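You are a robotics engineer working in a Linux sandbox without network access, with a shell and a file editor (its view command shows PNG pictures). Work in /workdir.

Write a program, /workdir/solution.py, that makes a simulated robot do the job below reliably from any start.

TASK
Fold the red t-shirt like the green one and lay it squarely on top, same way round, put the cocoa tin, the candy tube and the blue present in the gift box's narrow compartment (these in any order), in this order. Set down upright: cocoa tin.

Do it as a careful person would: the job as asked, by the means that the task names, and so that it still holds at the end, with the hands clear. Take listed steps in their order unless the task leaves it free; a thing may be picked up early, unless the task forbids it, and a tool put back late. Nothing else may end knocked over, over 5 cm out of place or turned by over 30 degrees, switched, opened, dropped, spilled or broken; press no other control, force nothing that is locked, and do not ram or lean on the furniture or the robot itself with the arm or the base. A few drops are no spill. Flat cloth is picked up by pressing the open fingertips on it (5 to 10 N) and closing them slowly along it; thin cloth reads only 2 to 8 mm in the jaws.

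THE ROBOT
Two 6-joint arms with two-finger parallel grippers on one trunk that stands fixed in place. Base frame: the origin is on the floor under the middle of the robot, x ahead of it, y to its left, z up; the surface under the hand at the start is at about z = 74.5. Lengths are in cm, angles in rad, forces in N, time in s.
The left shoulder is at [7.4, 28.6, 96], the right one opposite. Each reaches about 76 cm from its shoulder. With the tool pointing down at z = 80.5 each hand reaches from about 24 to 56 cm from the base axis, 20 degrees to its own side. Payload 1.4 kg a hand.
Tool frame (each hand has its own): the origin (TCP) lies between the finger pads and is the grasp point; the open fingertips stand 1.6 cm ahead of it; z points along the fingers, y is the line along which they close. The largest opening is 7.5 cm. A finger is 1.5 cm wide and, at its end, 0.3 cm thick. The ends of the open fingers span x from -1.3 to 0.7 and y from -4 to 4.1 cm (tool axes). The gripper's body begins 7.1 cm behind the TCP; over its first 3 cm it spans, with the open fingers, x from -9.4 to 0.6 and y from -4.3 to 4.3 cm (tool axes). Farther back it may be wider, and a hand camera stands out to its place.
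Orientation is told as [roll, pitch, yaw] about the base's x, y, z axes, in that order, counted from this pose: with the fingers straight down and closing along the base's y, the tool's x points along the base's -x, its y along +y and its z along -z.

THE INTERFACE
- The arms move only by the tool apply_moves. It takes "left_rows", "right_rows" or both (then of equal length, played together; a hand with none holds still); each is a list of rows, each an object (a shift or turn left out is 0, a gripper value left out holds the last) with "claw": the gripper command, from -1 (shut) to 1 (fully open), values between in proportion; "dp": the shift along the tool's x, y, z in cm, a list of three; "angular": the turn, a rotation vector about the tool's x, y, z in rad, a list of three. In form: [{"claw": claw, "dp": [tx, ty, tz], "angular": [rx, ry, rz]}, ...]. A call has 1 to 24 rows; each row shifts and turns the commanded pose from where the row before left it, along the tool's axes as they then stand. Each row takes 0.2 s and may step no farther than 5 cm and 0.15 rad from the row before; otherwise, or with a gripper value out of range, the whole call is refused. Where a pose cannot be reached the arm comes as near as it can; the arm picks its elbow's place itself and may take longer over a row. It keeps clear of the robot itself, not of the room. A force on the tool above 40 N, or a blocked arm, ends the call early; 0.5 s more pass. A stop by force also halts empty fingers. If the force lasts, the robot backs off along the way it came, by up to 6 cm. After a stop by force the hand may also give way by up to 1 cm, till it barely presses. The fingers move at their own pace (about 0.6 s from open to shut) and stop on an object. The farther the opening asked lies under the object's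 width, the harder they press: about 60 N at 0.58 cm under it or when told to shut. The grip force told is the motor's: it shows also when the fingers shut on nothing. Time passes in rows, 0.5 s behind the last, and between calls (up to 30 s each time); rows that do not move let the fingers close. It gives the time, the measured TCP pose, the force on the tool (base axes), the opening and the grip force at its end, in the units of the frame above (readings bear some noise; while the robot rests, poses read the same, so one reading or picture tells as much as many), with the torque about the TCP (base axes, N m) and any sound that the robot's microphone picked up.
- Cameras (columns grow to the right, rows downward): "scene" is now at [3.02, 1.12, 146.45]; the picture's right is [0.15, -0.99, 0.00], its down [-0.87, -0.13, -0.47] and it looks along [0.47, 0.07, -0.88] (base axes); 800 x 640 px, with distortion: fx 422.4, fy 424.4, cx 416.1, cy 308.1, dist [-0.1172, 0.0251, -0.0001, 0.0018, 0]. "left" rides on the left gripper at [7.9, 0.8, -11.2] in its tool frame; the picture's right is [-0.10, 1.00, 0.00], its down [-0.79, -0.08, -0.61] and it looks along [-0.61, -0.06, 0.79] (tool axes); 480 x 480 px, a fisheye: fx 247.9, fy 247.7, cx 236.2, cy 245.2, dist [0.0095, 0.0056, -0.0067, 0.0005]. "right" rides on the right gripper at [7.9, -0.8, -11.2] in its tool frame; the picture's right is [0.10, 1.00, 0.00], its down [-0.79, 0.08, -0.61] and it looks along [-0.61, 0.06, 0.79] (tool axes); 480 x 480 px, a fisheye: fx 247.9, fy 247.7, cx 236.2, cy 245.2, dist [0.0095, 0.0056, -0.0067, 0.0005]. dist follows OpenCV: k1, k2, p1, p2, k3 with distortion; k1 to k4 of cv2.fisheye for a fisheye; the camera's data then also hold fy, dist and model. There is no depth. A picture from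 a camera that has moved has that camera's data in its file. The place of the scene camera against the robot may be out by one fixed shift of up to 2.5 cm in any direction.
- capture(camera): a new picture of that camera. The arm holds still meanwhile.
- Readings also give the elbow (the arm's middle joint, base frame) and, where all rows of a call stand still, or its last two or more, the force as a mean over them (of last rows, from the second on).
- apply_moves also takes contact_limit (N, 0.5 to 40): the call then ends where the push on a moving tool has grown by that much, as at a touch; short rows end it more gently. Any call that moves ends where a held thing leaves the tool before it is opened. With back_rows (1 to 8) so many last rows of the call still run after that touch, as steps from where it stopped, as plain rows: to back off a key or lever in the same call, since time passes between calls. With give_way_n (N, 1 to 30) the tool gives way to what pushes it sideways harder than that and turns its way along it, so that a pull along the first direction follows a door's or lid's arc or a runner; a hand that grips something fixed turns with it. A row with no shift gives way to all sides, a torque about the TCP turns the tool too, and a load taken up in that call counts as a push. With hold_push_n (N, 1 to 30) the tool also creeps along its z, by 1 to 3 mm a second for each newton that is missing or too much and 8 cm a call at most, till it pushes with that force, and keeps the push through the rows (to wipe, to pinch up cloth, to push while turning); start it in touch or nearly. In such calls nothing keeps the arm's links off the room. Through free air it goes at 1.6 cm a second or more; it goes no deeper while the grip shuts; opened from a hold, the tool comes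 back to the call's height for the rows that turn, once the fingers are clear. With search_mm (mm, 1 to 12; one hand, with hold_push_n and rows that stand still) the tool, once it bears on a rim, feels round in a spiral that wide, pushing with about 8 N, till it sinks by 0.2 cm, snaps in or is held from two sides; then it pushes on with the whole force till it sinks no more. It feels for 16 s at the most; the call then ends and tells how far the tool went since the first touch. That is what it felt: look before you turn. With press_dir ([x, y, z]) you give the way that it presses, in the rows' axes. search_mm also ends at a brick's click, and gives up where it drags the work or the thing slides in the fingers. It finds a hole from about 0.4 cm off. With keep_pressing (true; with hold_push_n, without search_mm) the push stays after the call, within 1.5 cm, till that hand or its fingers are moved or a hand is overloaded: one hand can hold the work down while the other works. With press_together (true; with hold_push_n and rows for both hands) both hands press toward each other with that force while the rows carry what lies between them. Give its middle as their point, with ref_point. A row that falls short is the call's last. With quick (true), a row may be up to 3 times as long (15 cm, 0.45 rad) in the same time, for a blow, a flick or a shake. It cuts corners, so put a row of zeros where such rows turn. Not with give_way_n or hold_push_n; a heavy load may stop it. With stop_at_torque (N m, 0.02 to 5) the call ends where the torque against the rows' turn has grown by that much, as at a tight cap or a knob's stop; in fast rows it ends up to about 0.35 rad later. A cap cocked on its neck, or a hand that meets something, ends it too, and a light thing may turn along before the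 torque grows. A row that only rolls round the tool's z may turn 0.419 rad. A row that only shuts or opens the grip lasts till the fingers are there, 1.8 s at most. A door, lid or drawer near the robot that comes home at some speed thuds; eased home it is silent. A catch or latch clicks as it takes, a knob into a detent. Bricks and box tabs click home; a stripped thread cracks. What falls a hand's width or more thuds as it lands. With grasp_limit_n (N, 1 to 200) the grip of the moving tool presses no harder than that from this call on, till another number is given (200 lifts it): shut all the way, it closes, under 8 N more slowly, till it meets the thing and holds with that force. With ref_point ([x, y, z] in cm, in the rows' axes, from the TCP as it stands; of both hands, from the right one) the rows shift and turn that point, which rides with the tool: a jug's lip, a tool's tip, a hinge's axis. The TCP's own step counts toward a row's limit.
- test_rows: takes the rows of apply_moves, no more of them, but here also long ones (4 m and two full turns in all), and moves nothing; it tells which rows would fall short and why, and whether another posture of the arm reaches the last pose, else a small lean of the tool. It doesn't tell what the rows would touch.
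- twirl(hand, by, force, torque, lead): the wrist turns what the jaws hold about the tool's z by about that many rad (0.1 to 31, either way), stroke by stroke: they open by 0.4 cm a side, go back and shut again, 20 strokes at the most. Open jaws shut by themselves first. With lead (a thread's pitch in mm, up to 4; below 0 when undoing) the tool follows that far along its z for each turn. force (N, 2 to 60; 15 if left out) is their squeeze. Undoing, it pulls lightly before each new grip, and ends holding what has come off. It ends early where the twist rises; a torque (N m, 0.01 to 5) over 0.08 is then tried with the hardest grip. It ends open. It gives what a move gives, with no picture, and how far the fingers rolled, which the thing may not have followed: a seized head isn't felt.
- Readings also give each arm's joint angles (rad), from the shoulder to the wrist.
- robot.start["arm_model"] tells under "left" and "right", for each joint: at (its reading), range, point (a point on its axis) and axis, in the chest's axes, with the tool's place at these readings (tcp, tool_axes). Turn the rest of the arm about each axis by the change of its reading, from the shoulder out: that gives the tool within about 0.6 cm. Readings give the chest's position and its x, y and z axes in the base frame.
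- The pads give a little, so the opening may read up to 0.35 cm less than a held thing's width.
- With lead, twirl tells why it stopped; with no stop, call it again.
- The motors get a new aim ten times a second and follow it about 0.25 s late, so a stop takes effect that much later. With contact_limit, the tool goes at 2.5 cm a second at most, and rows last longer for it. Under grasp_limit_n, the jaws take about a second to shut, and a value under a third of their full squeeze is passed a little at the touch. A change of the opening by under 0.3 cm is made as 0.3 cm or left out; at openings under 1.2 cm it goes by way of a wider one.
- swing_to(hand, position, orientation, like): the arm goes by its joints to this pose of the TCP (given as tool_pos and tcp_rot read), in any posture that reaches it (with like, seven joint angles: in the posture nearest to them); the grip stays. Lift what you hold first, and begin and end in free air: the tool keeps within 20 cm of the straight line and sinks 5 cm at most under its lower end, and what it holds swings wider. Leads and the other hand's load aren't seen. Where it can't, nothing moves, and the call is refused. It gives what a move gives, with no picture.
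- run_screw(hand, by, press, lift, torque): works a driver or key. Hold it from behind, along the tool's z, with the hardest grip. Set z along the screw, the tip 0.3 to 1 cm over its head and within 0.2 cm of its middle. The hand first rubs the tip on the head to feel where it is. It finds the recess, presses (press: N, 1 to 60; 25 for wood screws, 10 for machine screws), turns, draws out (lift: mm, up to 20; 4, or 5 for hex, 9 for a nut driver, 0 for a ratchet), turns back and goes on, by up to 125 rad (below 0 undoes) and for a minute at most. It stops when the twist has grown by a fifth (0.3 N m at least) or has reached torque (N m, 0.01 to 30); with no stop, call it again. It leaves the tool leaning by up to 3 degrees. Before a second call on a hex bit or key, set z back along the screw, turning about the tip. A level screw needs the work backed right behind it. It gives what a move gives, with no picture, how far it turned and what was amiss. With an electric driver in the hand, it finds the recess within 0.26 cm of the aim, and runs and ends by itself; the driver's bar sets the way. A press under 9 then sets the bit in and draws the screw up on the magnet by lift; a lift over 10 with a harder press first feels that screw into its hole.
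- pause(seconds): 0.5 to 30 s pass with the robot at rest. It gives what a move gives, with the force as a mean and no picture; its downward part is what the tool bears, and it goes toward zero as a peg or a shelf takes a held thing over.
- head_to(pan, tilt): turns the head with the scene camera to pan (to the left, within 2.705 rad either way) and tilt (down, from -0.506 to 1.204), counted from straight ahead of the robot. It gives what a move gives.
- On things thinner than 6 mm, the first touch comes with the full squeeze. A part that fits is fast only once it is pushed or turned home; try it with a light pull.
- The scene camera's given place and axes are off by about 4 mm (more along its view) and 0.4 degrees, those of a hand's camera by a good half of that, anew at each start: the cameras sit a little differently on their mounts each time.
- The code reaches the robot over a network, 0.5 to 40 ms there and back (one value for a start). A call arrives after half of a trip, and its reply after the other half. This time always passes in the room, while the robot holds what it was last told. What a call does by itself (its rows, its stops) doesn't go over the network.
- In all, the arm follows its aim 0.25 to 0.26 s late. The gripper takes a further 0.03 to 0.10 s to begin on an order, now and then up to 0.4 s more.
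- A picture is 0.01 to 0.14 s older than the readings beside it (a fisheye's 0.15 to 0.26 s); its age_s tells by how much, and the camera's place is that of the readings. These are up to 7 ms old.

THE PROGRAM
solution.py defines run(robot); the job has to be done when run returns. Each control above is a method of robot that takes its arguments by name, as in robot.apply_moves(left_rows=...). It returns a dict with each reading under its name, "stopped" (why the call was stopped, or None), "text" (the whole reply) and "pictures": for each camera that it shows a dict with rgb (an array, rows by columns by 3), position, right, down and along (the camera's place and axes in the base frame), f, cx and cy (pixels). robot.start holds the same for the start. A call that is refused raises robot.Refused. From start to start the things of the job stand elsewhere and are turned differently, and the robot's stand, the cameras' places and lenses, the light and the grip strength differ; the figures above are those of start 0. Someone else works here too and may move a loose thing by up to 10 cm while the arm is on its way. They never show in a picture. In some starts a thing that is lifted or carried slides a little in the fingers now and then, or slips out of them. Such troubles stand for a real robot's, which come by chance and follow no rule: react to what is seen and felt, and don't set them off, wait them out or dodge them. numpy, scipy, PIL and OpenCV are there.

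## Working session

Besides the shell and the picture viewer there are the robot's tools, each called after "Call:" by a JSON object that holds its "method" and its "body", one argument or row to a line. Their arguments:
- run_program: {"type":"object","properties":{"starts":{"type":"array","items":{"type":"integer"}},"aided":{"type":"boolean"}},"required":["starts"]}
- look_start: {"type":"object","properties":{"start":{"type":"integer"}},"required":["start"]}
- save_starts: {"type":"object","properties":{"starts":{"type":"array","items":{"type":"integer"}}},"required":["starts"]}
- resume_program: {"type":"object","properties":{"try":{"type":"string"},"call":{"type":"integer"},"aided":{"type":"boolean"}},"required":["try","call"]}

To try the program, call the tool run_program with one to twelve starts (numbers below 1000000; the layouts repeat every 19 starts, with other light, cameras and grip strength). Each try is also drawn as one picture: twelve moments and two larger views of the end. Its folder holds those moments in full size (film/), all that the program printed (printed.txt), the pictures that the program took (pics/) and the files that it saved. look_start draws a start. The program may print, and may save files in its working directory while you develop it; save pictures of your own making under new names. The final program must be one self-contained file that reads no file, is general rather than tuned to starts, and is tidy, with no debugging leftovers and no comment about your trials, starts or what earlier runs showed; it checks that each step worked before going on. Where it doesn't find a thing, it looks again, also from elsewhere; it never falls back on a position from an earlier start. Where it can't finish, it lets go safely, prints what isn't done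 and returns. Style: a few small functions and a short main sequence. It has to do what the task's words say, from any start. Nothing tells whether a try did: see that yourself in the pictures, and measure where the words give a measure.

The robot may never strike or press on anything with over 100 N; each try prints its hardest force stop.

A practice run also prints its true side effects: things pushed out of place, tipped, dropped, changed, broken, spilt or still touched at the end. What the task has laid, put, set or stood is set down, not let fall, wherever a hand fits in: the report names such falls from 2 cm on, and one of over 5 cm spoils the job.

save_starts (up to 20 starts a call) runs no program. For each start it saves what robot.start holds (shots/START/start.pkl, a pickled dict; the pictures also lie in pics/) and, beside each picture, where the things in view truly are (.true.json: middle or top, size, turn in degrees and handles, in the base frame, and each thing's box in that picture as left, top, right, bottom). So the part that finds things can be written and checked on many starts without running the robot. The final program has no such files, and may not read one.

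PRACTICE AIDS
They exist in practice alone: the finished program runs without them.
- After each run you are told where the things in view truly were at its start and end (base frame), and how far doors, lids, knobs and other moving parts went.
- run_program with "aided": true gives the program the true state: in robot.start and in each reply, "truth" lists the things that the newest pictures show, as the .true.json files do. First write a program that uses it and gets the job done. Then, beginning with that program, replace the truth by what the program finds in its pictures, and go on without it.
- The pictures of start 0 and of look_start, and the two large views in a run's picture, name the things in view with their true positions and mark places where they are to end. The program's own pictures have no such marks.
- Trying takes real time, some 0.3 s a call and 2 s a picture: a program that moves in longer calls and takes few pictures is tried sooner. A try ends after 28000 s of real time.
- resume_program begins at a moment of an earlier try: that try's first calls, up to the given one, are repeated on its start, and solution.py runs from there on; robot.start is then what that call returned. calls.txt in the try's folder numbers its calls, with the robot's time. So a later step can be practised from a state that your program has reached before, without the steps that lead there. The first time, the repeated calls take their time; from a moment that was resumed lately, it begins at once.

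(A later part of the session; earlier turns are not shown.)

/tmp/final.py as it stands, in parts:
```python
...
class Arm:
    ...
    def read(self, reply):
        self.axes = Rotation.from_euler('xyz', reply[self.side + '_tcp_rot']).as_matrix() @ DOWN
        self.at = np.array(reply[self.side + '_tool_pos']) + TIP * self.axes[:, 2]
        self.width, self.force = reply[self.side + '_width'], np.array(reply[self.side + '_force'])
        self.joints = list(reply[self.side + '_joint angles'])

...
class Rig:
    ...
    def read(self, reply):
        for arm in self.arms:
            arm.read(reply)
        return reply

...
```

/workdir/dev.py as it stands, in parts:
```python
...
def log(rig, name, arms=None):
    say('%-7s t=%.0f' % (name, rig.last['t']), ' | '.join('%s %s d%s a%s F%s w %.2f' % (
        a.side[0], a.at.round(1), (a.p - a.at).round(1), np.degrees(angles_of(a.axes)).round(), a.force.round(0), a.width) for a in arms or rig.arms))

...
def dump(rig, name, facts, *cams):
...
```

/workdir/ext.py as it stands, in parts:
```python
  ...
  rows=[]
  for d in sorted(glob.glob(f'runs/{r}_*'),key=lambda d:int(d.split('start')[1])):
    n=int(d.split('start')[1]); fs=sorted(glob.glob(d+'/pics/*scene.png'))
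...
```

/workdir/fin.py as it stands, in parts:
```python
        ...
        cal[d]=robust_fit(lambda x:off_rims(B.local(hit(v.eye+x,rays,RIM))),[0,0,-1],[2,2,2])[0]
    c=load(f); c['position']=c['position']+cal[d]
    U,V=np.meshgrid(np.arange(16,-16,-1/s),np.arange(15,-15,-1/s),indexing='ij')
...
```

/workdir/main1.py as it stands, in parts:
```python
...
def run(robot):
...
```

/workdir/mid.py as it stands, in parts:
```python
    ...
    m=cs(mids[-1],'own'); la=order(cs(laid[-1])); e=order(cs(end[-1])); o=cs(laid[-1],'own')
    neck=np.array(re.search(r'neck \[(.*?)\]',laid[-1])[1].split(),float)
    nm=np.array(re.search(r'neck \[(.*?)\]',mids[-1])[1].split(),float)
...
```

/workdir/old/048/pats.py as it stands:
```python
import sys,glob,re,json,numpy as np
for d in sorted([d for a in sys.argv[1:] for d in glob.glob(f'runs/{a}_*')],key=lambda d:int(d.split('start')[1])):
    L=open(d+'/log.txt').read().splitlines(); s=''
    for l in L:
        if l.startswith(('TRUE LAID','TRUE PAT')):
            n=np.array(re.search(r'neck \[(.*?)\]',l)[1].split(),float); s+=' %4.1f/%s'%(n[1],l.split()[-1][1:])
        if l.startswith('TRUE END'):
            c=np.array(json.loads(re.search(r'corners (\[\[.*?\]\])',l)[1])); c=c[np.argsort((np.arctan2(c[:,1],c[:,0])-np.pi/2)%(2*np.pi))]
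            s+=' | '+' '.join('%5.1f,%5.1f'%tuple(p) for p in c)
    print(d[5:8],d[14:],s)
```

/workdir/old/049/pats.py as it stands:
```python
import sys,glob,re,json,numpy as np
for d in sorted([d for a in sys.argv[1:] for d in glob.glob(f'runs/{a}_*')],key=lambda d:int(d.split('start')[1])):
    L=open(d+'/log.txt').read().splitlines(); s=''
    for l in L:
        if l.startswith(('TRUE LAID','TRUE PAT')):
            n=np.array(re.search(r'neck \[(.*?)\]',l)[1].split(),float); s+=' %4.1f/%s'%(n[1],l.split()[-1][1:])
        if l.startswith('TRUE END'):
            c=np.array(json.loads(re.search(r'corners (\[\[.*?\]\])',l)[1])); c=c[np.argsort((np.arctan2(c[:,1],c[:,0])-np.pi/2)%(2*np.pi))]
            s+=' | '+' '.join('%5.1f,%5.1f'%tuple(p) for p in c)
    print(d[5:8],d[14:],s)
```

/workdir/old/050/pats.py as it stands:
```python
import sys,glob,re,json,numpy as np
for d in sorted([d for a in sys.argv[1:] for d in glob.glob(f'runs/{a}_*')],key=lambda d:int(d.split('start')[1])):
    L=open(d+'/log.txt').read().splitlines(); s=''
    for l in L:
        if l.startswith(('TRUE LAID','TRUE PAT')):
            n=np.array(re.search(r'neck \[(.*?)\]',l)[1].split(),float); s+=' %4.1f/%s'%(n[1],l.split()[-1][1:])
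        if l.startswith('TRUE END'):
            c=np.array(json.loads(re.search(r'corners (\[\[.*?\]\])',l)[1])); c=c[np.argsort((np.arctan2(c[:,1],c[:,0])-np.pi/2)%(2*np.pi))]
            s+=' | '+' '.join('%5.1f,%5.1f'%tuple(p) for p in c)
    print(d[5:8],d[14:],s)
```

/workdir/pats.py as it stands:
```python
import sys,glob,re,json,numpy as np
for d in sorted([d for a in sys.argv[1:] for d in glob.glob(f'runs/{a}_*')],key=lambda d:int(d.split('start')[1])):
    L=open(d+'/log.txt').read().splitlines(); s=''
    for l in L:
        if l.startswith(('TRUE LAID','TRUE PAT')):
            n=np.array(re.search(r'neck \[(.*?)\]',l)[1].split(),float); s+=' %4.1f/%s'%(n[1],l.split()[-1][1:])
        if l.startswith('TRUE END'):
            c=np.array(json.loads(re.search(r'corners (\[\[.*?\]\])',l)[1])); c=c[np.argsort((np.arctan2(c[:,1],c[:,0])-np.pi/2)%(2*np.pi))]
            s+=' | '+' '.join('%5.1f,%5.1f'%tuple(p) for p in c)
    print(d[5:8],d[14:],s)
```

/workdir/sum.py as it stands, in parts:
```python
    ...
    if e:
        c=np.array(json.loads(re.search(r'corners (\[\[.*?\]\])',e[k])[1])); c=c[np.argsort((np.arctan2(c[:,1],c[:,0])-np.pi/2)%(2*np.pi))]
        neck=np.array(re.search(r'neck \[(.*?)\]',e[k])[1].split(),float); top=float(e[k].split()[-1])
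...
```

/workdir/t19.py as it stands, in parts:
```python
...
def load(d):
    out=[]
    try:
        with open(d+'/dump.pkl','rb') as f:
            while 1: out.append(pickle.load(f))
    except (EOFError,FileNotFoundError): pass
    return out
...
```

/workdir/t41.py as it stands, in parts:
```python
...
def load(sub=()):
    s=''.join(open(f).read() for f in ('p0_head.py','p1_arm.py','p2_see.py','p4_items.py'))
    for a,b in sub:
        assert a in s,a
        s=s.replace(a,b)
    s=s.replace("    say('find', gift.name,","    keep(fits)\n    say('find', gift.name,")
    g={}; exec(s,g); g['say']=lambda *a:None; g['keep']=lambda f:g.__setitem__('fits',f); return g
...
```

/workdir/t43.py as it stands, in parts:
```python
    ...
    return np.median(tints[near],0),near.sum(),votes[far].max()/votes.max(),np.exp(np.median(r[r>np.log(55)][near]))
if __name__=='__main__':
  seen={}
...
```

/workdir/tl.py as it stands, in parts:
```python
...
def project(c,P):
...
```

```bash
cd /workdir
cat > t50.py <<'E'
import pickle,glob,cv2,numpy as np,sys
def dumps(d):
    out=[]
    with open(d+'/dump.pkl','rb') as f:
        while True:
            try: out.append(pickle.load(f))
            except EOFError: return out
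if __name__=='__main__':
  from tl import *
  ds=sorted(glob.glob('runs/051_*'),key=lambda d:int(d.split('start')[1]))
  ims=[]
  for d in ds:
    D=dumps(d); G=D[0]['G']; o,yaw=G
    def orth(c,z):
        s=8; U,V=np.meshgrid(np.arange(16,-16,-1/s),np.arange(16,-16,-1/s),indexing='ij')
        X=o[0]+U*np.cos(yaw)-V*np.sin(yaw); Y=o[1]+U*np.sin(yaw)+V*np.cos(yaw)
        c=dict(c); c['position']=np.array(c['position'])+(D[0]['facts']['shift'] if c['model']!='fisheye' else 0)
        for k in 'right down along dist'.split(): c[k]=np.array(c[k])
        uv=project(c,np.stack([X,Y,X*0+z],-1)).astype(np.float32)
        return cv2.remap(np.array(c['rgb']),uv[...,0],uv[...,1],cv2.INTER_CUBIC)[:,:,::-1].copy()
    a=[orth(D[0]['pics']['scene'],79),cv2.resize(np.array(D[0]['pics']['left'])[:,:,::-1],(256,256)),cv2.resize(np.array(D[0]['pics']['right'])[:,:,::-1],(256,256)),orth(D[1]['pics']['scene'],79)]
    a=np.hstack(a); a=np.clip(255*(a/255.)**.75*1.1,0,255).astype('uint8'); cv2.putText(a,d[14:],(3,14),0,0.5,(255,255,255),1); ims.append(a)
  cv2.imwrite('v/a.png',np.vstack([np.hstack(ims[i:i+2]) for i in range(0,12,2)]))
E
python t50.py; python ext.py -v 051; python fin.py v/f.png 6 10 79 $(ls -d runs/051_* | sort -t t -k3 -n); python pats.py 051
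```

```text
  28 -11.2  10.7  -8.9   8.4  21.9  17.3  -8.8   8.0  -0.9   3.3  -0.5  17.4   9.4
  30 -11.3  10.0  -8.5  12.0  21.3  20.5  -8.3  11.4   1.0  10.9  -0.3  20.5   8.9
  33 -12.4  10.7  -9.7  10.8  23.1  20.4  -9.3  10.5  -4.4   1.7  -5.8  20.4   9.1
  35 -10.6  12.6  -9.4   9.0  23.3  18.4  -9.1   8.6  -2.7  -2.0   1.5  18.6   9.2
  41 -11.6  11.1  -9.7   9.0  22.7  18.7  -9.4   8.6  -1.8   2.9   2.3  18.8   9.1
  42 -11.6  10.8  -7.6  10.9  22.4  18.5  -7.4  10.6  -1.3   4.5   1.9  18.7   9.2
  43 -11.5  10.7  -9.2   9.4  22.2  18.6  -8.8   9.1  -4.8  -1.5  -0.3  18.6   9.4
  45 -10.3  12.7  -9.1   8.6  23.0  17.7  -8.8   8.5   2.0  -0.2   0.9  17.7   9.5
  47 -11.8  12.1  -8.6   9.8  23.9  18.4  -8.3   9.6  -3.2   0.7  -5.1  18.5   9.0
  49 -12.0   9.8  -9.5   9.5  21.8  19.1  -8.9   9.1  -8.8   3.6  -7.1  18.8   8.6
  52 -11.9   9.4  -9.3   9.5  21.3  18.8  -8.8   8.8  -4.4  -6.2  -2.5  18.3   9.4
  54 -10.8  11.1  -9.6   9.5  21.9  19.1  -9.3   8.6  -2.8  -7.9  -6.0  18.5   9.1
051   umin  umax  vmin  vmax   len   wid  Rmid  Lmid  Rang  Lang  rect rectw fill
     -11.4  11.0  -9.1   9.7  22.4  18.8  -8.8   9.3  -2.7   0.8  -1.7  18.7   9.2
       0.6   1.0   0.6   1.0   0.8   0.9   0.5   1.0   2.7   4.8   3.3   0.9   0.2
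051 28  -0.3/2.5  0.7/1.2  0.8/1.0  0.8/0.7  0.6/0.8  0.6/0.8  0.5/0.8  0.6/0.8  0.6/0.6  0.8/0.6  0.8/0.6 | -10.9,  6.2 -10.9, -7.9   9.7, -8.1   9.3,  8.2
051 30   0.5/2.2  2.9/1.5  3.6/1.5  3.5/1.5  3.4/1.5  3.2/1.4  3.2/1.1  3.2/1.2  3.2/1.3  3.2/1.3  3.2/1.2 | -11.5,  6.6  -9.0, -7.8   8.0, -7.4   8.3, 10.4
051 33   0.3/2.6  1.9/1.0  2.3/0.8  2.2/0.8  2.2/0.8  2.2/0.8  2.2/0.8  2.2/0.8  2.2/0.8  2.4/0.7  2.4/0.7 |  -8.3,  9.4 -11.8, -7.3   8.2, -7.7   9.6,  9.4
051 35   0.1/3.9  1.3/1.3  1.5/1.0  1.6/0.4  1.4/0.4  1.4/0.4  1.3/0.4  1.3/0.4  1.3/0.4  1.4/0.4  1.4/0.4 | -10.5,  8.2  -9.7, -8.0  11.5, -7.1   9.3,  8.6
051 41  -0.9/2.9 -0.0/0.7  0.1/0.7  0.1/0.7 -0.0/0.7 -0.2/0.7 -0.2/0.4 -0.2/0.4 -0.2/0.4 -0.2/0.3 -0.2/0.3 | -11.3,  7.2 -10.8, -8.5  10.2, -7.9   8.9,  7.9
051 42  -1.0/2.4  0.6/1.3  1.6/1.5  2.0/0.6  2.0/0.6  2.0/0.6  1.9/0.6  1.8/0.7  1.9/0.6  2.0/0.6  2.0/0.6 | -11.5,  8.2 -11.1, -6.4   8.7, -7.3   8.3, 10.5
051 43  -0.6/2.8  0.4/1.2  0.7/0.9  0.8/0.8  0.7/0.8  0.7/0.7  0.6/0.6  0.6/0.5  0.7/0.5  0.7/0.4  0.8/0.4 | -11.5,  8.3 -11.3, -7.3  10.1, -6.7   8.1,  9.4
051 45  -0.6/2.5  0.0/0.9  0.0/0.9  0.0/0.3 -0.1/0.3 -0.2/0.3 -0.4/0.3 -0.4/0.3 -0.3/0.3 -0.3/0.3 -0.3/0.3 |  -9.9,  8.0  -9.8, -8.7  12.0, -6.6   9.8,  8.2
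051 47  -0.4/2.4  0.5/1.7  0.9/1.2  0.7/1.2  0.7/1.1  0.7/0.9  0.7/0.9  0.7/0.9  0.7/0.8  0.7/0.8  0.8/0.8 | -10.1,  8.2 -11.5, -7.0   8.2, -8.1   9.7,  8.9
051 49  -1.9/2.0 -1.2/1.2 -0.3/1.4  0.3/1.3 -0.0/1.4 -0.2/1.4 -0.3/1.3 -0.3/1.0 -0.2/0.8 -0.2/0.9 -0.2/0.7 | -10.8,  6.4 -12.0, -6.4   6.8, -9.4   8.9,  6.6
051 52  -1.5/2.9 -0.7/1.2 -0.3/0.9 -0.4/0.9 -0.0/0.8 -0.3/0.8 -0.3/0.7 -0.3/0.7 -0.3/0.7 -0.2/0.7 -0.2/0.7 | -11.4,  8.4 -11.0, -7.3   7.8, -9.0   9.1,  6.7
051 54  -1.0/3.1 -0.5/1.3 -0.5/1.3 -0.5/1.3 -0.7/1.3 -0.8/1.3 -0.8/1.3 -0.8/1.2 -0.8/0.7 -0.8/0.8 -0.8/0.3 |  -8.7,  9.2 -10.5, -8.1  10.7, -7.9  10.0,  7.1Traceback (most recent call last):
  File "/workdir/t50.py", line 21, in <module>
    a=[orth(D[0]['pics']['scene'],79),cv2.resize(np.array(D[0]['pics']['left'])[:,:,::-1],(256,256)),cv2.resize(np.array(D[0]['pics']['right'])[:,:,::-1],(256,256)),orth(D[1]['pics']['scene'],79)]
                                                 ~~~~~~~~~~~~~~~~~~~~~~~~~~~~~~^^^^^^^^^^
IndexError: too many indices for array: array is 0-dimensional, but 3 were indexed
```

View /workdir/v/a.png

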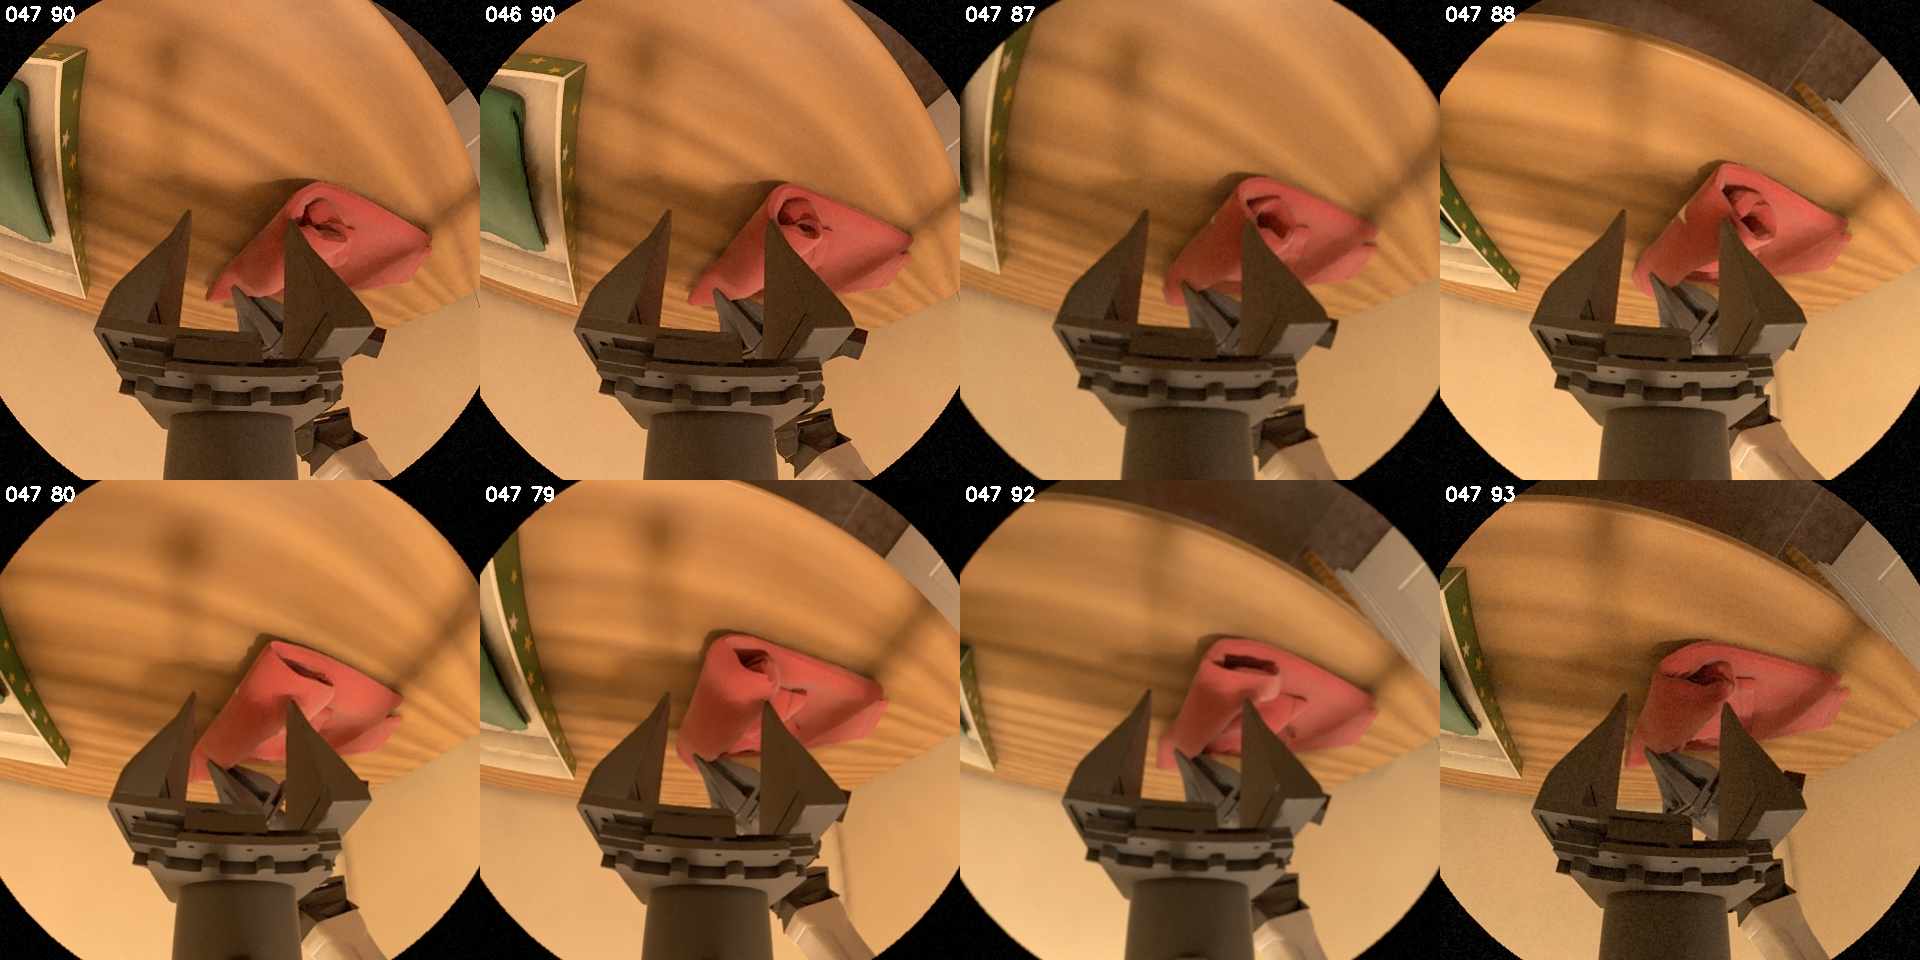

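View /workdir/v/f.png

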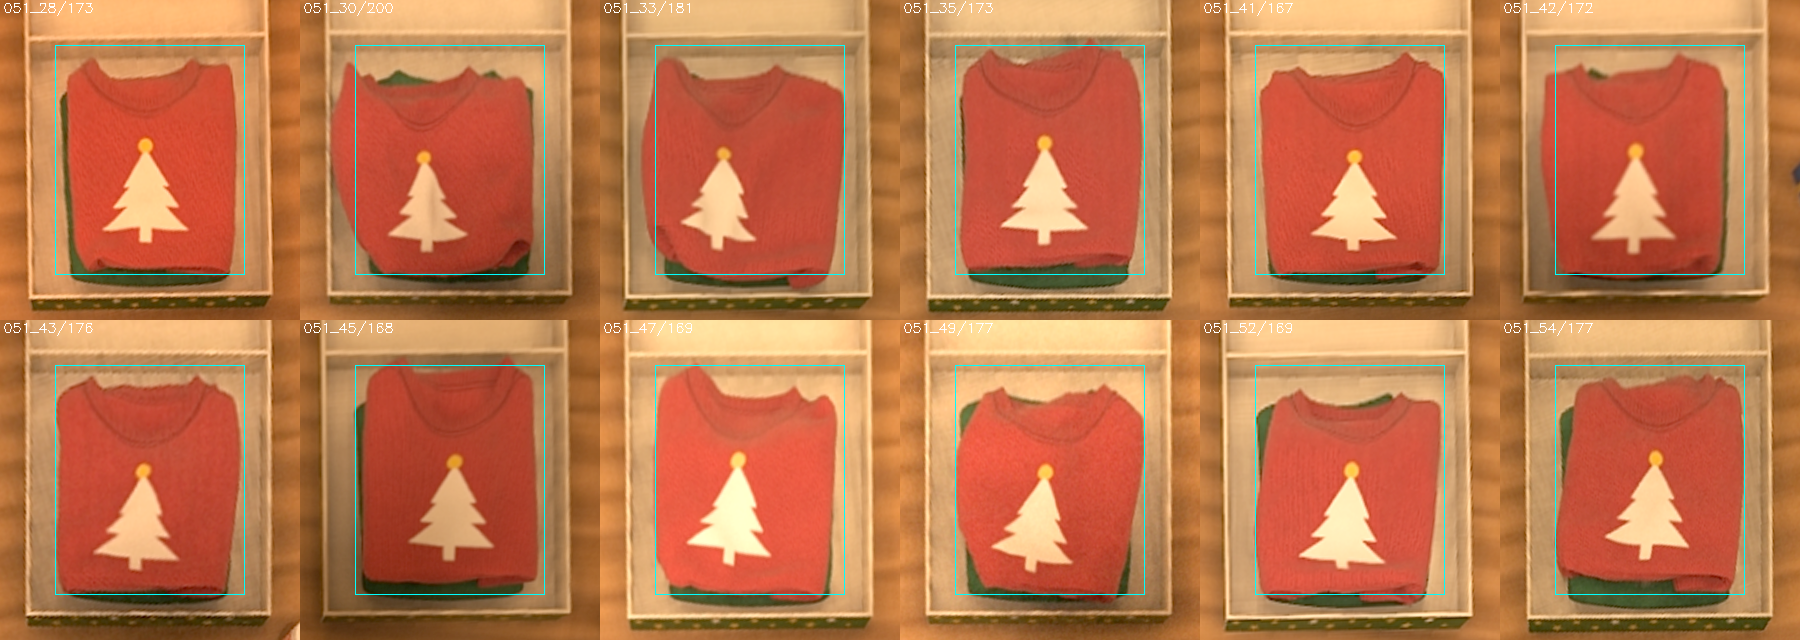

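```bash
cd /workdir; python - <<'E'
from t50 import *
D=dumps('runs/051_start30')
print({k:type(v) for k,v in D[0]['pics']['left'].items()}, D[0]['pics']['left']['rgb'] if not hasattr(D[0]['pics']['left']['rgb'],'shape') else '')
print({k:type(v) for k,v in D[0]['pics']['scene'].items()})
E
ls runs/051_start30/pics | grep png | tr '\n' ' '
```

```text
{'position': <class 'numpy.ndarray'>, 'right': <class 'numpy.ndarray'>, 'down': <class 'numpy.ndarray'>, 'along': <class 'numpy.ndarray'>, 'f': <class 'float'>, 'cx': <class 'float'>, 'cy': <class 'float'>, 'fy': <class 'float'>, 'dist': <class 'numpy.ndarray'>, 'model': <class 'str'>, 'age_s': <class 'float'>, 'rgb': <class 'numpy.ndarray'>} 
{'position': <class 'numpy.ndarray'>, 'right': <class 'numpy.ndarray'>, 'down': <class 'numpy.ndarray'>, 'along': <class 'numpy.ndarray'>, 'f': <class 'float'>, 'cx': <class 'float'>, 'cy': <class 'float'>, 'fy': <class 'float'>, 'dist': <class 'numpy.ndarray'>, 'model': <class 'str'>, 'age_s': <class 'float'>, 'rgb': <class 'numpy.ndarray'>}
000_left.png 000_right.png 000_scene.png 005_scene.png 007_scene.png 012_left.png 014_right.png 047_left.png 049_right.png 063_scene.png 067_left.png 082_scene.png 091_scene.png 095_left.png 098_left.png 112_right.png 115_right.png 139_right.png 145_right.png 152_scene.png 153_left.png 154_right.png 162_scene.png 200_scene.png 
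```

```bash
cd /workdir; python - <<'E'
from t50 import *
for d in sorted(glob.glob('runs/051_*')):
    D=dumps(d); print(d,[(x['name'],{k:getattr(p['rgb'],'shape',p['rgb']) for k,p in x['pics'].items()}) for x in D])
E
```

```text
runs/051_start28 [('LAID', {'scene': (640, 800, 3), 'left': (480, 480, 3), 'right': (480, 480, 3)}), ('GONE', {'scene': (640, 800, 3)})]
runs/051_start30 [('LAID', {'scene': (640, 800, 3), 'left': (480, 480, 3), 'right': (480, 480, 3)}), ('GONE', {'scene': (640, 800, 3)})]
runs/051_start33 [('LAID', {'scene': (640, 800, 3), 'left': (480, 480, 3), 'right': (480, 480, 3)}), ('GONE', {'scene': (640, 800, 3)})]
runs/051_start35 [('LAID', {'scene': (640, 800, 3), 'left': (480, 480, 3), 'right': (480, 480, 3)}), ('GONE', {'scene': (640, 800, 3)})]
runs/051_start41 [('LAID', {'scene': (640, 800, 3), 'left': (480, 480, 3), 'right': (480, 480, 3)}), ('GONE', {'scene': (640, 800, 3)})]
runs/051_start42 [('LAID', {'scene': (640, 800, 3), 'left': (480, 480, 3), 'right': (480, 480, 3)}), ('GONE', {'scene': (640, 800, 3)})]
runs/051_start43 [('LAID', {'scene': (640, 800, 3), 'left': (480, 480, 3), 'right': (480, 480, 3)}), ('GONE', {'scene': (640, 800, 3)})]
runs/051_start45 [('LAID', {'scene': (640, 800, 3), 'left': (480, 480, 3), 'right': (480, 480, 3)}), ('GONE', {'scene': (640, 800, 3)})]
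runs/051_start47 [('LAID', {'scene': (640, 800, 3), 'left': (480, 480, 3), 'right': (480, 480, 3)}), ('GONE', {'scene': (640, 800, 3)})]
runs/051_start49 [('LAID', {'scene': (640, 800, 3), 'left': (480, 480, 3), 'right': (480, 480, 3)}), ('GONE', {'scene': (640, 800, 3)})]
runs/051_start52 [('LAID', {'scene': (640, 800, 3), 'left': (480, 480, 3), 'right': (480, 480, 3)}), ('GONE', {'scene': (640, 800, 3)})]
runs/051_start54 [('LAID', {'scene': (640, 800, 3), 'left': (480, 480, 3), 'right': (480, 480, 3)}), ('GONE', {'scene': (640, 800, 3)})]
```

```bash
cd /workdir; sed -i "s/\['left'\])\[/['left']['rgb'])[/; s/\['right'\])\[/['right']['rgb'])[/" t50.py; python t50.py
```

```text
(no output)
```

View /workdir/v/a.png

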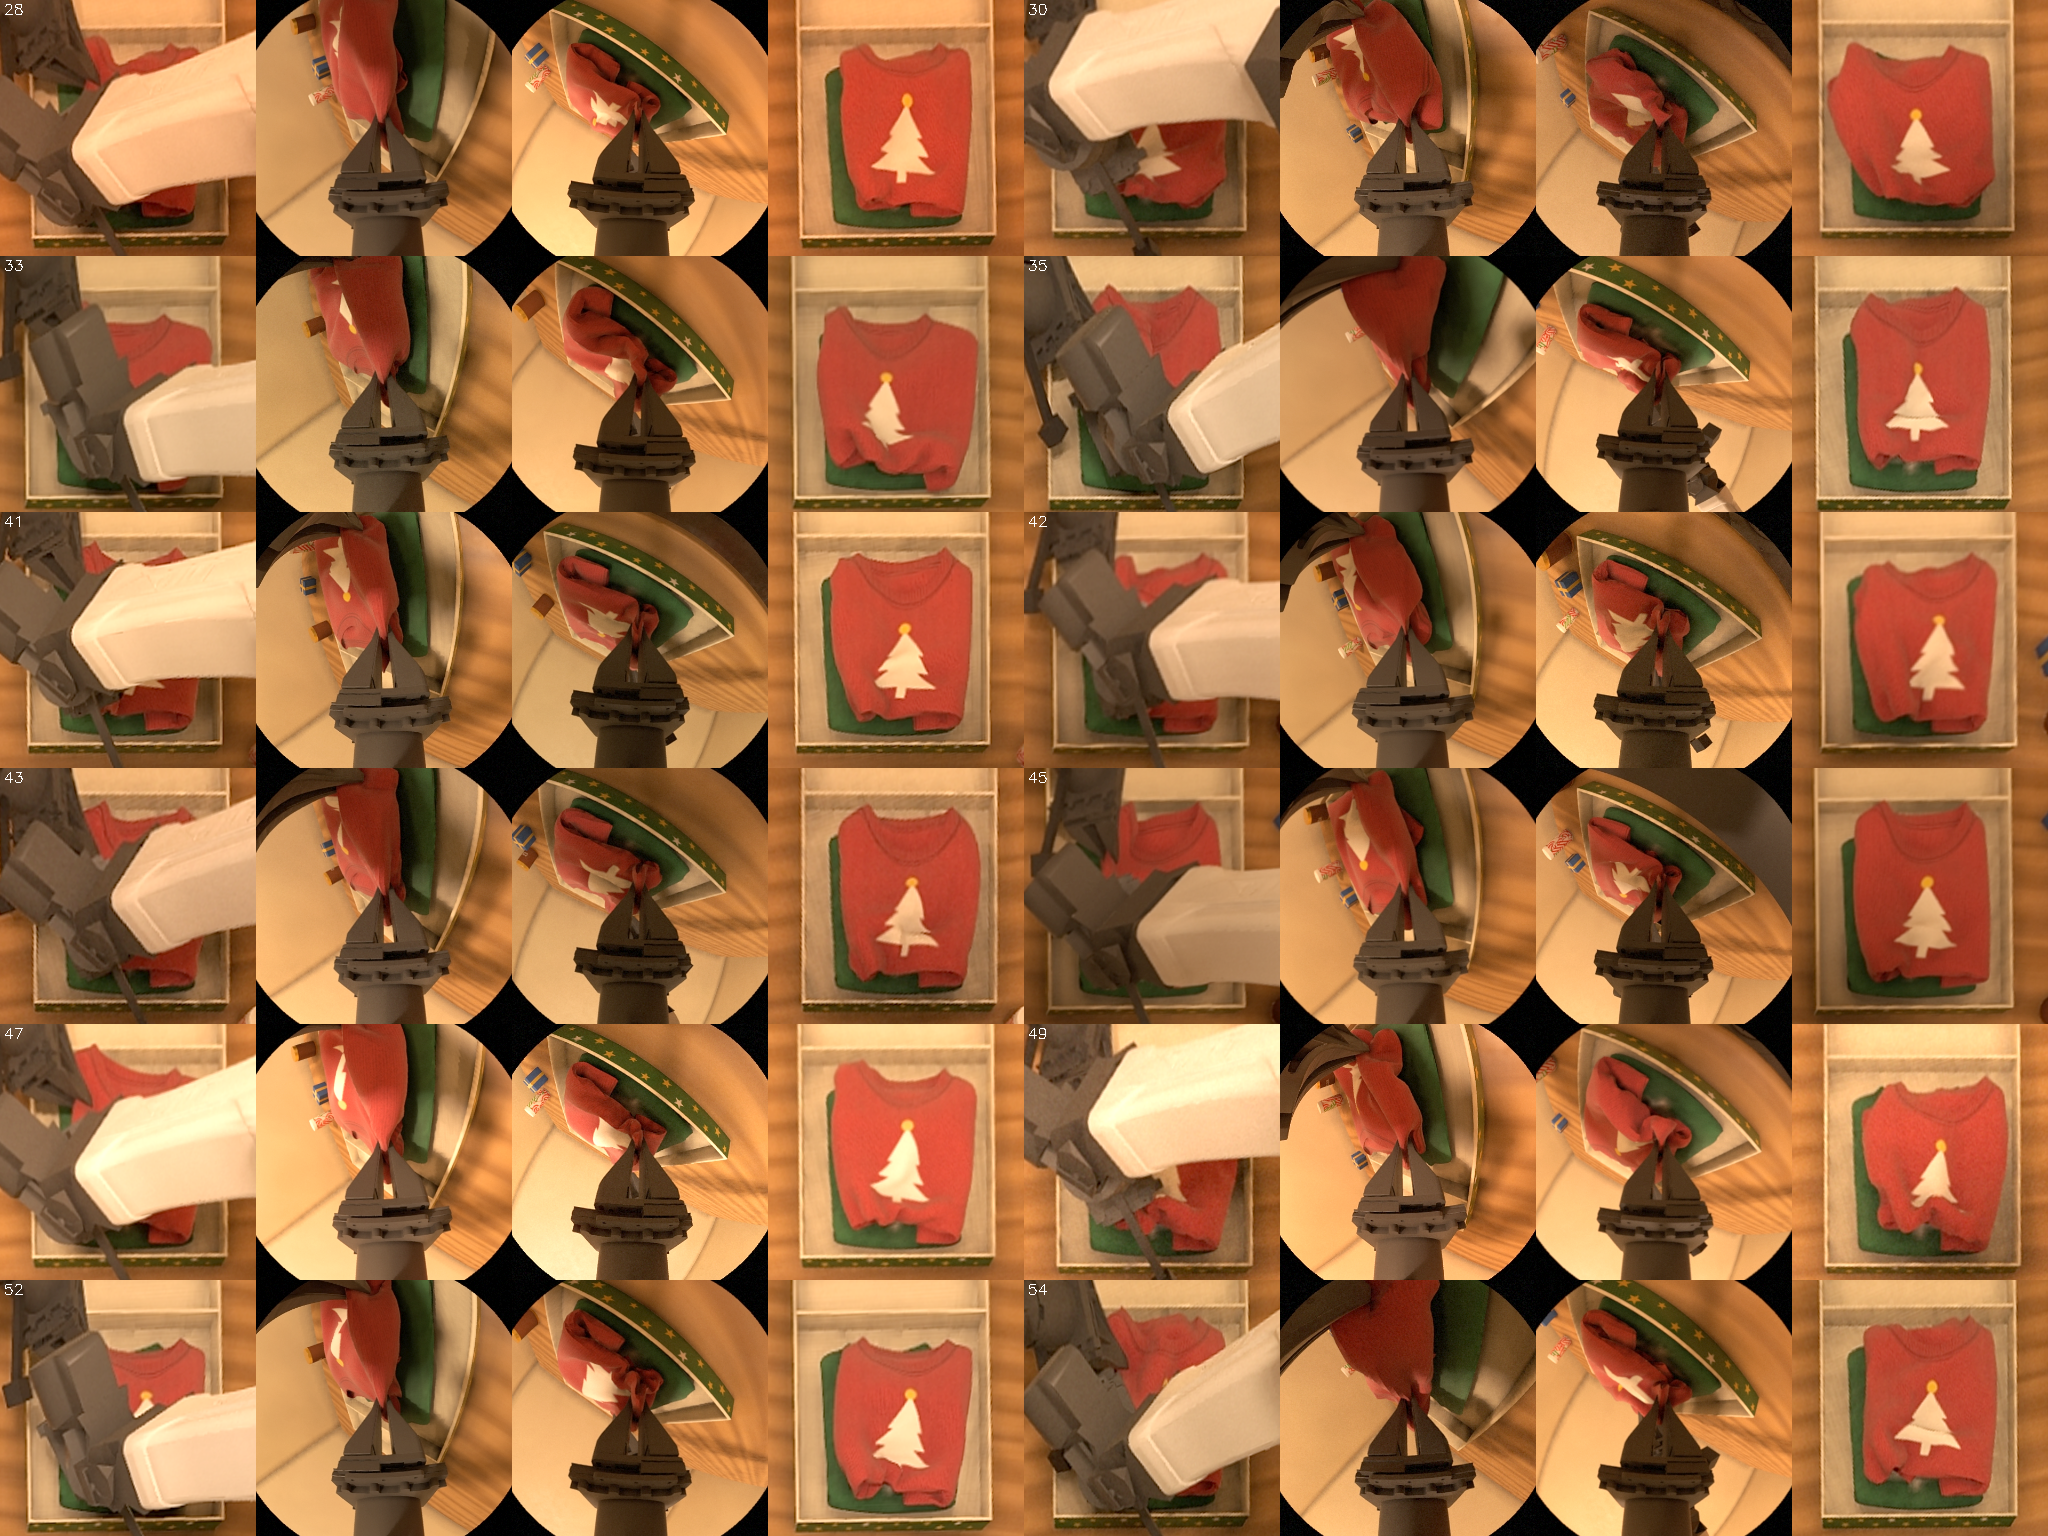

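```bash
cd /workdir; for n in 28 30 33 35 41 42 43 45 47 49 52 54; do echo "== $n L$((n%19))"; grep -E "^(drag|near |corner|off |RETRY|   widths)|^down .* r \[" runs/051_start$n/log.txt | grep -v "^down.*| r" | tail -n +3 | sed -E 's/^down .* r (\[[^]]*\]) d.*a(\[[^]]*\]).*/R\1\2/; s/   widths/w/' | tr '\n' ';' | cut -c1-330; echo; done
```

```text
== 28 L9
drag 11.1;near 21.0 edge v -5.4..-5.5;w [0.78];corner 20.8 -0.9;R[35.1 20.1 76. ][22. 30.  5.];w [0.83];off 1.4 tilt 0.0;off 0.2 tilt -0.5;off     t=155 l [52.1 -2.4 79.3] d[-0.2 -0.1  1.8] a[ -3.   4. -43.] F[ 7. -2. -2.] w 3.61 | r [37.5 -1.9 82.5] d[-0.1 -0.1 -0.2] a[ 16.  35. -22.] F[-1. -3.  0.] w 3.56;

== 30 L11
R[23.5 25.4 76.2][87. 28.  5.];w [0.09];RETRY pinch;R[23.8 24.9 76.2][87. 27.  6.];w [0.18];w [0.23];drag 9.6;near 20.6 edge v -6.7..-7.4;w [0.76];corner 20.6 -1.1;R[37.2 19.1 76.6][21. 34.  6.];w [0.34];RETRY pinch;R[37.7 20.8 76.6][21. 36.  9.];w [0.65];off -2.8 tilt 0.0;off -0.3 tilt 1.1;off     t=188 l [44.8 -1.8 80.2] d[ 0.

== 33 L14
drag 11.2;near 21.1 edge v -7.0..-6.1;w [0.82];corner 22.7 -1.6;R[39.1 17.  76.2][28. 39.  7.];w [0.66];off -4.6 tilt 0.0;off -1.8 tilt 1.8;off -1.2 tilt 1.8;off     t=166 l [53.7 -3.3 80.8] d[ 0.4 -0.1  1.9] a[ 10.  -1. -45.] F[ 6. -2. -1.] w 3.56 | r [41.  -6.7 82.6] d[-0.1 -0.  -0.2] a[ 28.  35. -23.] F[-2. -3.  0.] w 3.63;

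== 35 L16
drag 7.9;near 22.1 edge v -6.0..-6.2;w [0.7];corner 22.4 -5.2;R[33.9 13.1 75.4][16. 23.  6.];w [0.7];off 1.0 tilt 0.0;off 1.0 tilt -0.4;off     t=153 l [ 54.5 -13.3  80.5] d[-0.2  0.1  1.7] a[ -9.  21. -53.] F[ 6. -2. -2.] w 3.63 | r [ 41.7 -12.5  82. ] d[-0.2 -0.3 -0.4] a[ 14.  40. -13.] F[-2. -2.  0.] w 3.59;

== 41 L3
drag 10.6;near 22.1 edge v -6.4..-6.5;w [0.86];corner 21.4 -4.5;R[37.  18.7 75.7][15. 27.  7.];w [0.73];off -0.4 tilt 0.0;off     t=142 l [46.2 -1.2 80.2] d[0.2 0.3 1.8] a[ -3.  -7. -39.] F[ 6. -3. -2.] w 3.62 | r [33.7 -2.9 82.4] d[-0.1 -0.  -0.4] a[ 19.  27. -23.] F[-2. -2.  0.] w 3.59;

== 42 L4
drag 9.6;near 21.3 edge v -5.9..-6.3;w [0.45];corner 21.2 -2.6;R[36.1 14.8 75.8][19. 24.  7.];w [0.67];off -1.7 tilt 0.0;off -0.2 tilt 0.7;off     t=156 l [43.2 -5.1 80. ] d[0.1 0.1 1.4] a[  3.  -8. -35.] F[ 5. -2. -1.] w 3.62 | r [ 30.3 -10.8  82.1] d[-0.1 -0.3  0.1] a[ 23.  23. -23.] F[-2. -3.  0.] w 3.55;

== 43 L5
drag 8.5;near 21.9 edge v -5.8..-6.7;w [0.78];corner 21.6 -2.6;R[35.  15.4 75.5][18. 23.  7.];w [0.66];off 1.1 tilt 0.0;off 1.4 tilt -0.5;off -0.2 tilt -1.0;off     t=166 l [48.1 -7.5 78.9] d[-0.2  0.1  2. ] a[-10.   3. -47.] F[ 6. -2. -1.] w 3.64 | r [35.4 -8.1 82.2] d[-0.6  0.1 -0.3] a[ 14.  31. -18.] F[-1. -2.  0.] w 3.64;

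== 45 L7
drag 10.9;near 22.0 edge v -6.4..-6.8;w [0.71];corner 22.7 -5.9;R[33.9 10.6 75.1][12. 22.  6.];w [0.69];off 0.6 tilt 0.0;off     t=162 l [40.5 -9.9 80.2] d[ 0.6 -0.1  1.5] a[  2. -10. -34.] F[ 5. -4. -1.] w 3.59 | r [ 27.8 -14.2  81.8] d[-0.4 -0.1 -0. ] a[ 20.  22. -23.] F[-0. -3.  1.] w 3.57;

== 47 L9
drag 11.9;near 21.3 edge v -5.9..-6.2;w [0.71];corner 20.8 -1.1;R[36.2 19.7 76. ][16. 33.  8.];w [0.69];off -0.4 tilt 0.0;off     t=144 l [52.  -1.4 79.3] d[-0.2  0.1  1.9] a[ -4.   4. -43.] F[ 6. -2. -1.] w 3.56 | r [37.7 -2.  82.4] d[ 0.2  0.  -0.2] a[ 16.  35. -22.] F[-2. -3.  0.] w 3.64;

== 49 L11
drag 10.2;near 22.1 edge v -6.3..-6.1;w [0.84];corner 23.8 -1.2;R[38.8 21.7 76.5][24. 37.  8.];w [0.62];off -1.4 tilt 0.0;off -0.4 tilt 0.6;off     t=172 l [44.  -2.7 79.9] d[0.6 0.  1.7] a[ -8.  -7. -42.] F[ 6. -2. -1.] w 3.56 | r [31.8 -2.3 82.3] d[-0.4  0.1 -0.2] a[ 17.  24. -17.] F[-1. -4.  0.] w 3.60;

== 52 L14
drag 11.0;near 21.9 edge v -7.1..-6.4;w [0.78];corner 23.7 -4.3;R[40.4 14.9 76.2][28. 28.  7.];w [0.71];off -0.4 tilt 0.0;off     t=153 l [53.9 -4.7 80.5] d[ 0.5 -0.   2.2] a[ 10.  -0. -46.] F[ 6. -2. -2.] w 3.64 | r [41.3 -6.8 81.7] d[0.  0.  0.4] a[ 29.  36. -23.] F[-1. -2. -0.] w 3.60;

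== 54 L16
drag 8.1;near 22.4 edge v -5.9..-5.8;w [0.76];corner 22.5 -4.9;R[34.6 13.2 75.5][12. 23.  6.];w [0.64];off 2.6 tilt 0.0;off 1.2 tilt -1.0;off 0.1 tilt -1.4;off     t=160 l [ 54.4 -13.9  80.1] d[-0.2  0.   1.9] a[-23.  33. -44.] F[ 6. -4. -1.] w 3.64 | r [ 42.5 -12.   82.3] d[-0.6 -0.4 -0.5] a[ 10.  41. -23.] F[-1. -2. -0.] w 3.6
```

```bash
cd /workdir; python - <<'E'
import json,numpy as np
for n in range(19):
    T={t['name']:t for t in json.load(open(f'shots/{n}/pics/000_scene.true.json'))['things']}
    B=T['flat gift box']; r=T['red t-shirt']; c=np.array(r['own_corners'])[:,:2]
    print(n,B['centre'][:2],B['yaw']+90,'hem',((c[0]+c[1])/2).round(1),np.degrees(np.arctan2(*(c[1]-c[0])[::-1])-np.pi/2).round())
E
grep -h "^aim\|^upper\|^expect" runs/051_start{30,33,42,49,28,41,43}/log.txt | paste - - -
```

```text
0 [47.8, -13.8] 1.0 hem [21.8 32.4] -1.0
1 [46.2, -17.4] -2.0 hem [25.5 37.9] -6.0
2 [49.0, -16.2] -2.0 hem [24.8 25.4] 4.0
3 [46.3, -9.2] -1.0 hem [31.9 33.8] 7.0
4 [43.9, -14.0] 7.0 hem [28.2 35. ] -14.0
5 [46.5, -15.9] -10.0 hem [26.6 25.3] 7.0
6 [42.3, -13.7] -5.0 hem [25.6 33.7] -10.0
7 [40.7, -18.7] 3.0 hem [25.  34.2] -8.0
8 [49.1, -16.6] 17.0 hem [23.6 28.4] 2.0
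9 [50.8, -10.1] -5.0 hem [29.2 28.4] 8.0
10 [35.0, -10.1] 1.0 hem [21.9 31. ] -2.0
11 [43.2, -11.0] -7.0 hem [24.8 35.8] -5.0
12 [53.2, -18.1] 11.0 hem [34.5 35.9] -4.0
13 [44.4, -7.3] -1.0 hem [29.4 29.2] 2.0
14 [54.9, -12.1] 7.0 hem [31.  33.5] -3.0
15 [46.9, -13.6] 1.0 hem [29. 36.] -7.0
16 [52.7, -21.4] -14.0 hem [30.6 18.8] 6.0
17 [46.4, -11.7] -2.0 hem [32.3 33.5] 4.0
18 [54.7, -19.4] 6.0 hem [33.5 24.8] -7.0
aim (7.7 31.5 0°)	upper (9.3 29.7 4°)	expect (14.0 18.2 6°)
aim (7.7 29.0 0°)	upper (10.1 27.1 5°)	expect (15.1 11.0 14°)
aim (7.7 26.7 0°)	upper (8.8 23.8 4°)	expect (13.0 12.8 8°)
aim (7.7 31.0 0°)	upper (8.8 27.4 8°)	expect (13.4 15.6 11°)
aim (7.7 31.8 0°)	upper (9.4 29.6 6°)	expect (12.4 18.5 7°)
aim (8.2 32.4 0°)	upper (9.4 28.9 5°)	expect (12.7 20.6 2°)
aim (7.7 26.5 0°)	upper (8.1 23.0 5°)	expect (11.5 13.9 7°)
```

```bash
cd /workdir; cat > reg.py <<'E'
import sys,glob,re,json,subprocess,os,pickle,numpy as np
rows=[]
for r in sys.argv[1:]:
  f=f'v/ext{r}.pkl'
  if not os.path.exists(f):
    pickle.dump({int(l.split()[0]):[float(x) for x in l.split()[1:]] for l in subprocess.run(['python','ext.py','-v',r],capture_output=True,text=True).stdout.splitlines()[:-3]},open(f,'wb'))
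  ex=pickle.load(open(f,'rb'))
  for d in sorted(glob.glob(f'runs/{r}_*'),key=lambda d:int(d.split('start')[1])):
    n=int(d.split('start')[1]); L=open(d+'/log.txt').read().splitlines()
    def T(tag):
        l=[l for l in L if l.startswith('TRUE '+tag)][-1]
        c=np.array(json.loads(re.search(r'corners (\[\[.*?\]\])',l)[1])); o=np.array(json.loads(re.search(r'own (\[\[.*?\]\])',l)[1]))
        c=c[np.argsort((np.arctan2(c[:,1]-c[:,1].mean(),c[:,0])-np.pi/2)%(2*np.pi))]
        return c,o,np.array(re.search(r'neck \[(.*?)\]',l)[1].split(),float)
    try: m,la,e=T('MID'),T('LAID'),T('END')
    except Exception as x: continue
    ev=[float(x) for x in re.search(r'edge v (\S+)\.\.(\S+)',[l for l in L if l.startswith('near ')][-1]).groups()]
    offs=[[float(x) for x in l.split()[1::2]] for l in L if re.match(r'off \S+ tilt',l)]
    cor=[float(x) for x in [l for l in L if l.startswith('corner')][-1].split()[1:]]
    Rp=[l for l in L if l.startswith('down') and '|' not in l and ' r [' in l][-1]
    Ra=np.array(re.search(r'a\[(.*?)\]',Rp)[1].split(),float)
    ws=[json.loads(l[10:])[0] for l in L if l.startswith('   widths')]
    hang=[l for l in L if l.startswith('hang')][-1]; w=[float(x) for x in re.findall(r' w (\S+)',hang)]
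    x=ex[n]
    rows.append(dict(run=int(r),n=n,lay=n%19,en=ev[0],ef=ev[1],off0=offs[0][0],off=offs[-1][0],tilt=offs[-1][1],cu=cor[0],cv=cor[1],Rt=Ra[1],wL=w[0],wR=w[1],tipu=m[1][2][0],tipv=m[1][2][1],
      Lneck=la[2][1],neck=e[2][1],necku=e[2][0],pat=e[2][1]-la[2][1],umin=x[0],umax=x[1],vmin=x[2],vmax=x[3],wid=x[5],Rmid=x[6],Lmid=x[7],Rang=x[8],Lang=x[9],rect=x[10],fill=x[12]))
K=list(rows[0]); A=np.array([[r[k] for k in K] for r in rows]); pickle.dump((K,A),open('v/reg.pkl','wb'))
X='en ef off0 off tilt cu cv Rt wL wR tipu tipv Lneck'.split(); Y='off0 Lneck pat neck necku umin umax vmin vmax wid Rmid Lmid Rang Lang fill'.split()
B=A.copy()
for r in set(A[:,0]): B[A[:,0]==r]-=A[A[:,0]==r].mean(0)
print(len(A),'      ',' '.join('%6s'%k for k in X)); print('  mean   ',' '.join('%6.1f'%A[:,K.index(k)].mean() for k in X)); print('  sd     ',' '.join('%6.2f'%B[:,K.index(k)].std() for k in X))
for y in Y:
    b=B[:,K.index(y)]
    print('%5s %3.1f'%(y,b.std()),' '.join('%6.2f'%np.corrcoef(B[:,K.index(k)],b)[0,1] for k in X),'| mean %5.1f per tilt %5.2f'%(A[:,K.index(y)].mean(),np.polyfit(B[:,K.index('tilt')],b,1)[0]))
E
python reg.py 047 048 049 051
```

```text
Traceback (most recent call last):
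  File "/workdir/reg.py", line 23, in <module>
    hang=[l for l in L if l.startswith('hang')][-1]; w=[float(x) for x in re.findall(r' w (\S+)',hang)]
         ~~~~~~~~~~~~~~~~~~~~~~~~~~~~~~~~~~~~~~^^^^
IndexError: list index out of range
```

```bash
cd /workdir; sed -i "s/if l.startswith('hang')\]\[-1\]/if l.startswith(('laid','LAID'))][-1]/" reg.py; python reg.py 047 048 049 051
```

```text
48            en     ef   off0    off   tilt     cu     cv     Rt     wL     wR   tipu   tipv  Lneck
  mean      -6.2   -6.3   -0.8   -0.1    0.3   21.8   -3.4   30.2    0.7    0.7    0.8    4.6   -0.5
  sd        0.52   0.41   1.68   0.72   0.76   0.82   1.83   7.19   0.09   0.07   1.25   1.21   0.81
 off0 1.7   0.35   0.20   1.00   0.62  -0.96  -0.09  -0.49  -0.74   0.03  -0.18   0.18   0.12  -0.23 | mean  -0.8 per tilt -2.10
Lneck 0.8   0.22   0.15  -0.23   0.19   0.29  -0.46   0.48   0.34   0.46   0.26   0.30  -0.33   1.00 | mean  -0.5 per tilt  0.31
  pat 0.6  -0.13  -0.09  -0.52  -0.28   0.52  -0.09   0.46   0.40  -0.07  -0.06   0.03  -0.26   0.13 | mean   1.1 per tilt  0.44
 neck 1.1   0.08   0.06  -0.48  -0.02   0.52  -0.40   0.63   0.49   0.30   0.15   0.24  -0.40   0.81 | mean   0.6 per tilt  0.74
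necku 0.6   0.35   0.08   0.48   0.39  -0.46  -0.28  -0.46  -0.47  -0.13  -0.02   0.05   0.31   0.06 | mean   9.4 per tilt -0.35
 umin 0.7   0.29   0.05   0.65   0.78  -0.57  -0.35  -0.33  -0.52  -0.03  -0.01   0.47   0.01   0.16 | mean -11.6 per tilt -0.48
 umax 0.7   0.31   0.07   0.37   0.39  -0.36  -0.19  -0.28  -0.33  -0.20  -0.17   0.07   0.20   0.10 | mean  11.0 per tilt -0.32
 vmin 0.8   0.14   0.05  -0.31  -0.10   0.30  -0.22   0.37   0.23   0.05  -0.21  -0.35   0.41   0.18 | mean  -9.0 per tilt  0.30
 vmax 0.9  -0.36  -0.26  -0.64  -0.28   0.63  -0.12   0.49   0.48   0.17   0.03  -0.13  -0.26   0.39 | mean   9.7 per tilt  0.73
  wid 0.9  -0.49  -0.31  -0.39  -0.20   0.38   0.06   0.18   0.29   0.13   0.22   0.16  -0.62   0.24 | mean  18.8 per tilt  0.43
 Rmid 0.8   0.06   0.04  -0.29  -0.12   0.26  -0.19   0.33   0.21   0.06  -0.21  -0.32   0.38   0.13 | mean  -8.7 per tilt  0.26
 Lmid 0.9  -0.38  -0.31  -0.64  -0.30   0.60  -0.13   0.47   0.41   0.14   0.01  -0.13  -0.23   0.36 | mean   9.2 per tilt  0.67
 Rang 3.0   0.24  -0.03  -0.05   0.03   0.06  -0.28   0.04   0.10   0.15   0.10  -0.06   0.07   0.41 | mean  -2.3 per tilt  0.25
 Lang 4.7   0.16   0.09  -0.52  -0.16   0.57  -0.32   0.57   0.57   0.04   0.08   0.25  -0.03   0.51 | mean   0.7 per tilt  3.48
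 fill 0.3   0.24   0.01   0.43   0.28  -0.38  -0.22  -0.31  -0.37   0.06   0.19   0.20   0.12   0.09 | mean   9.1 per tilt -0.14
```

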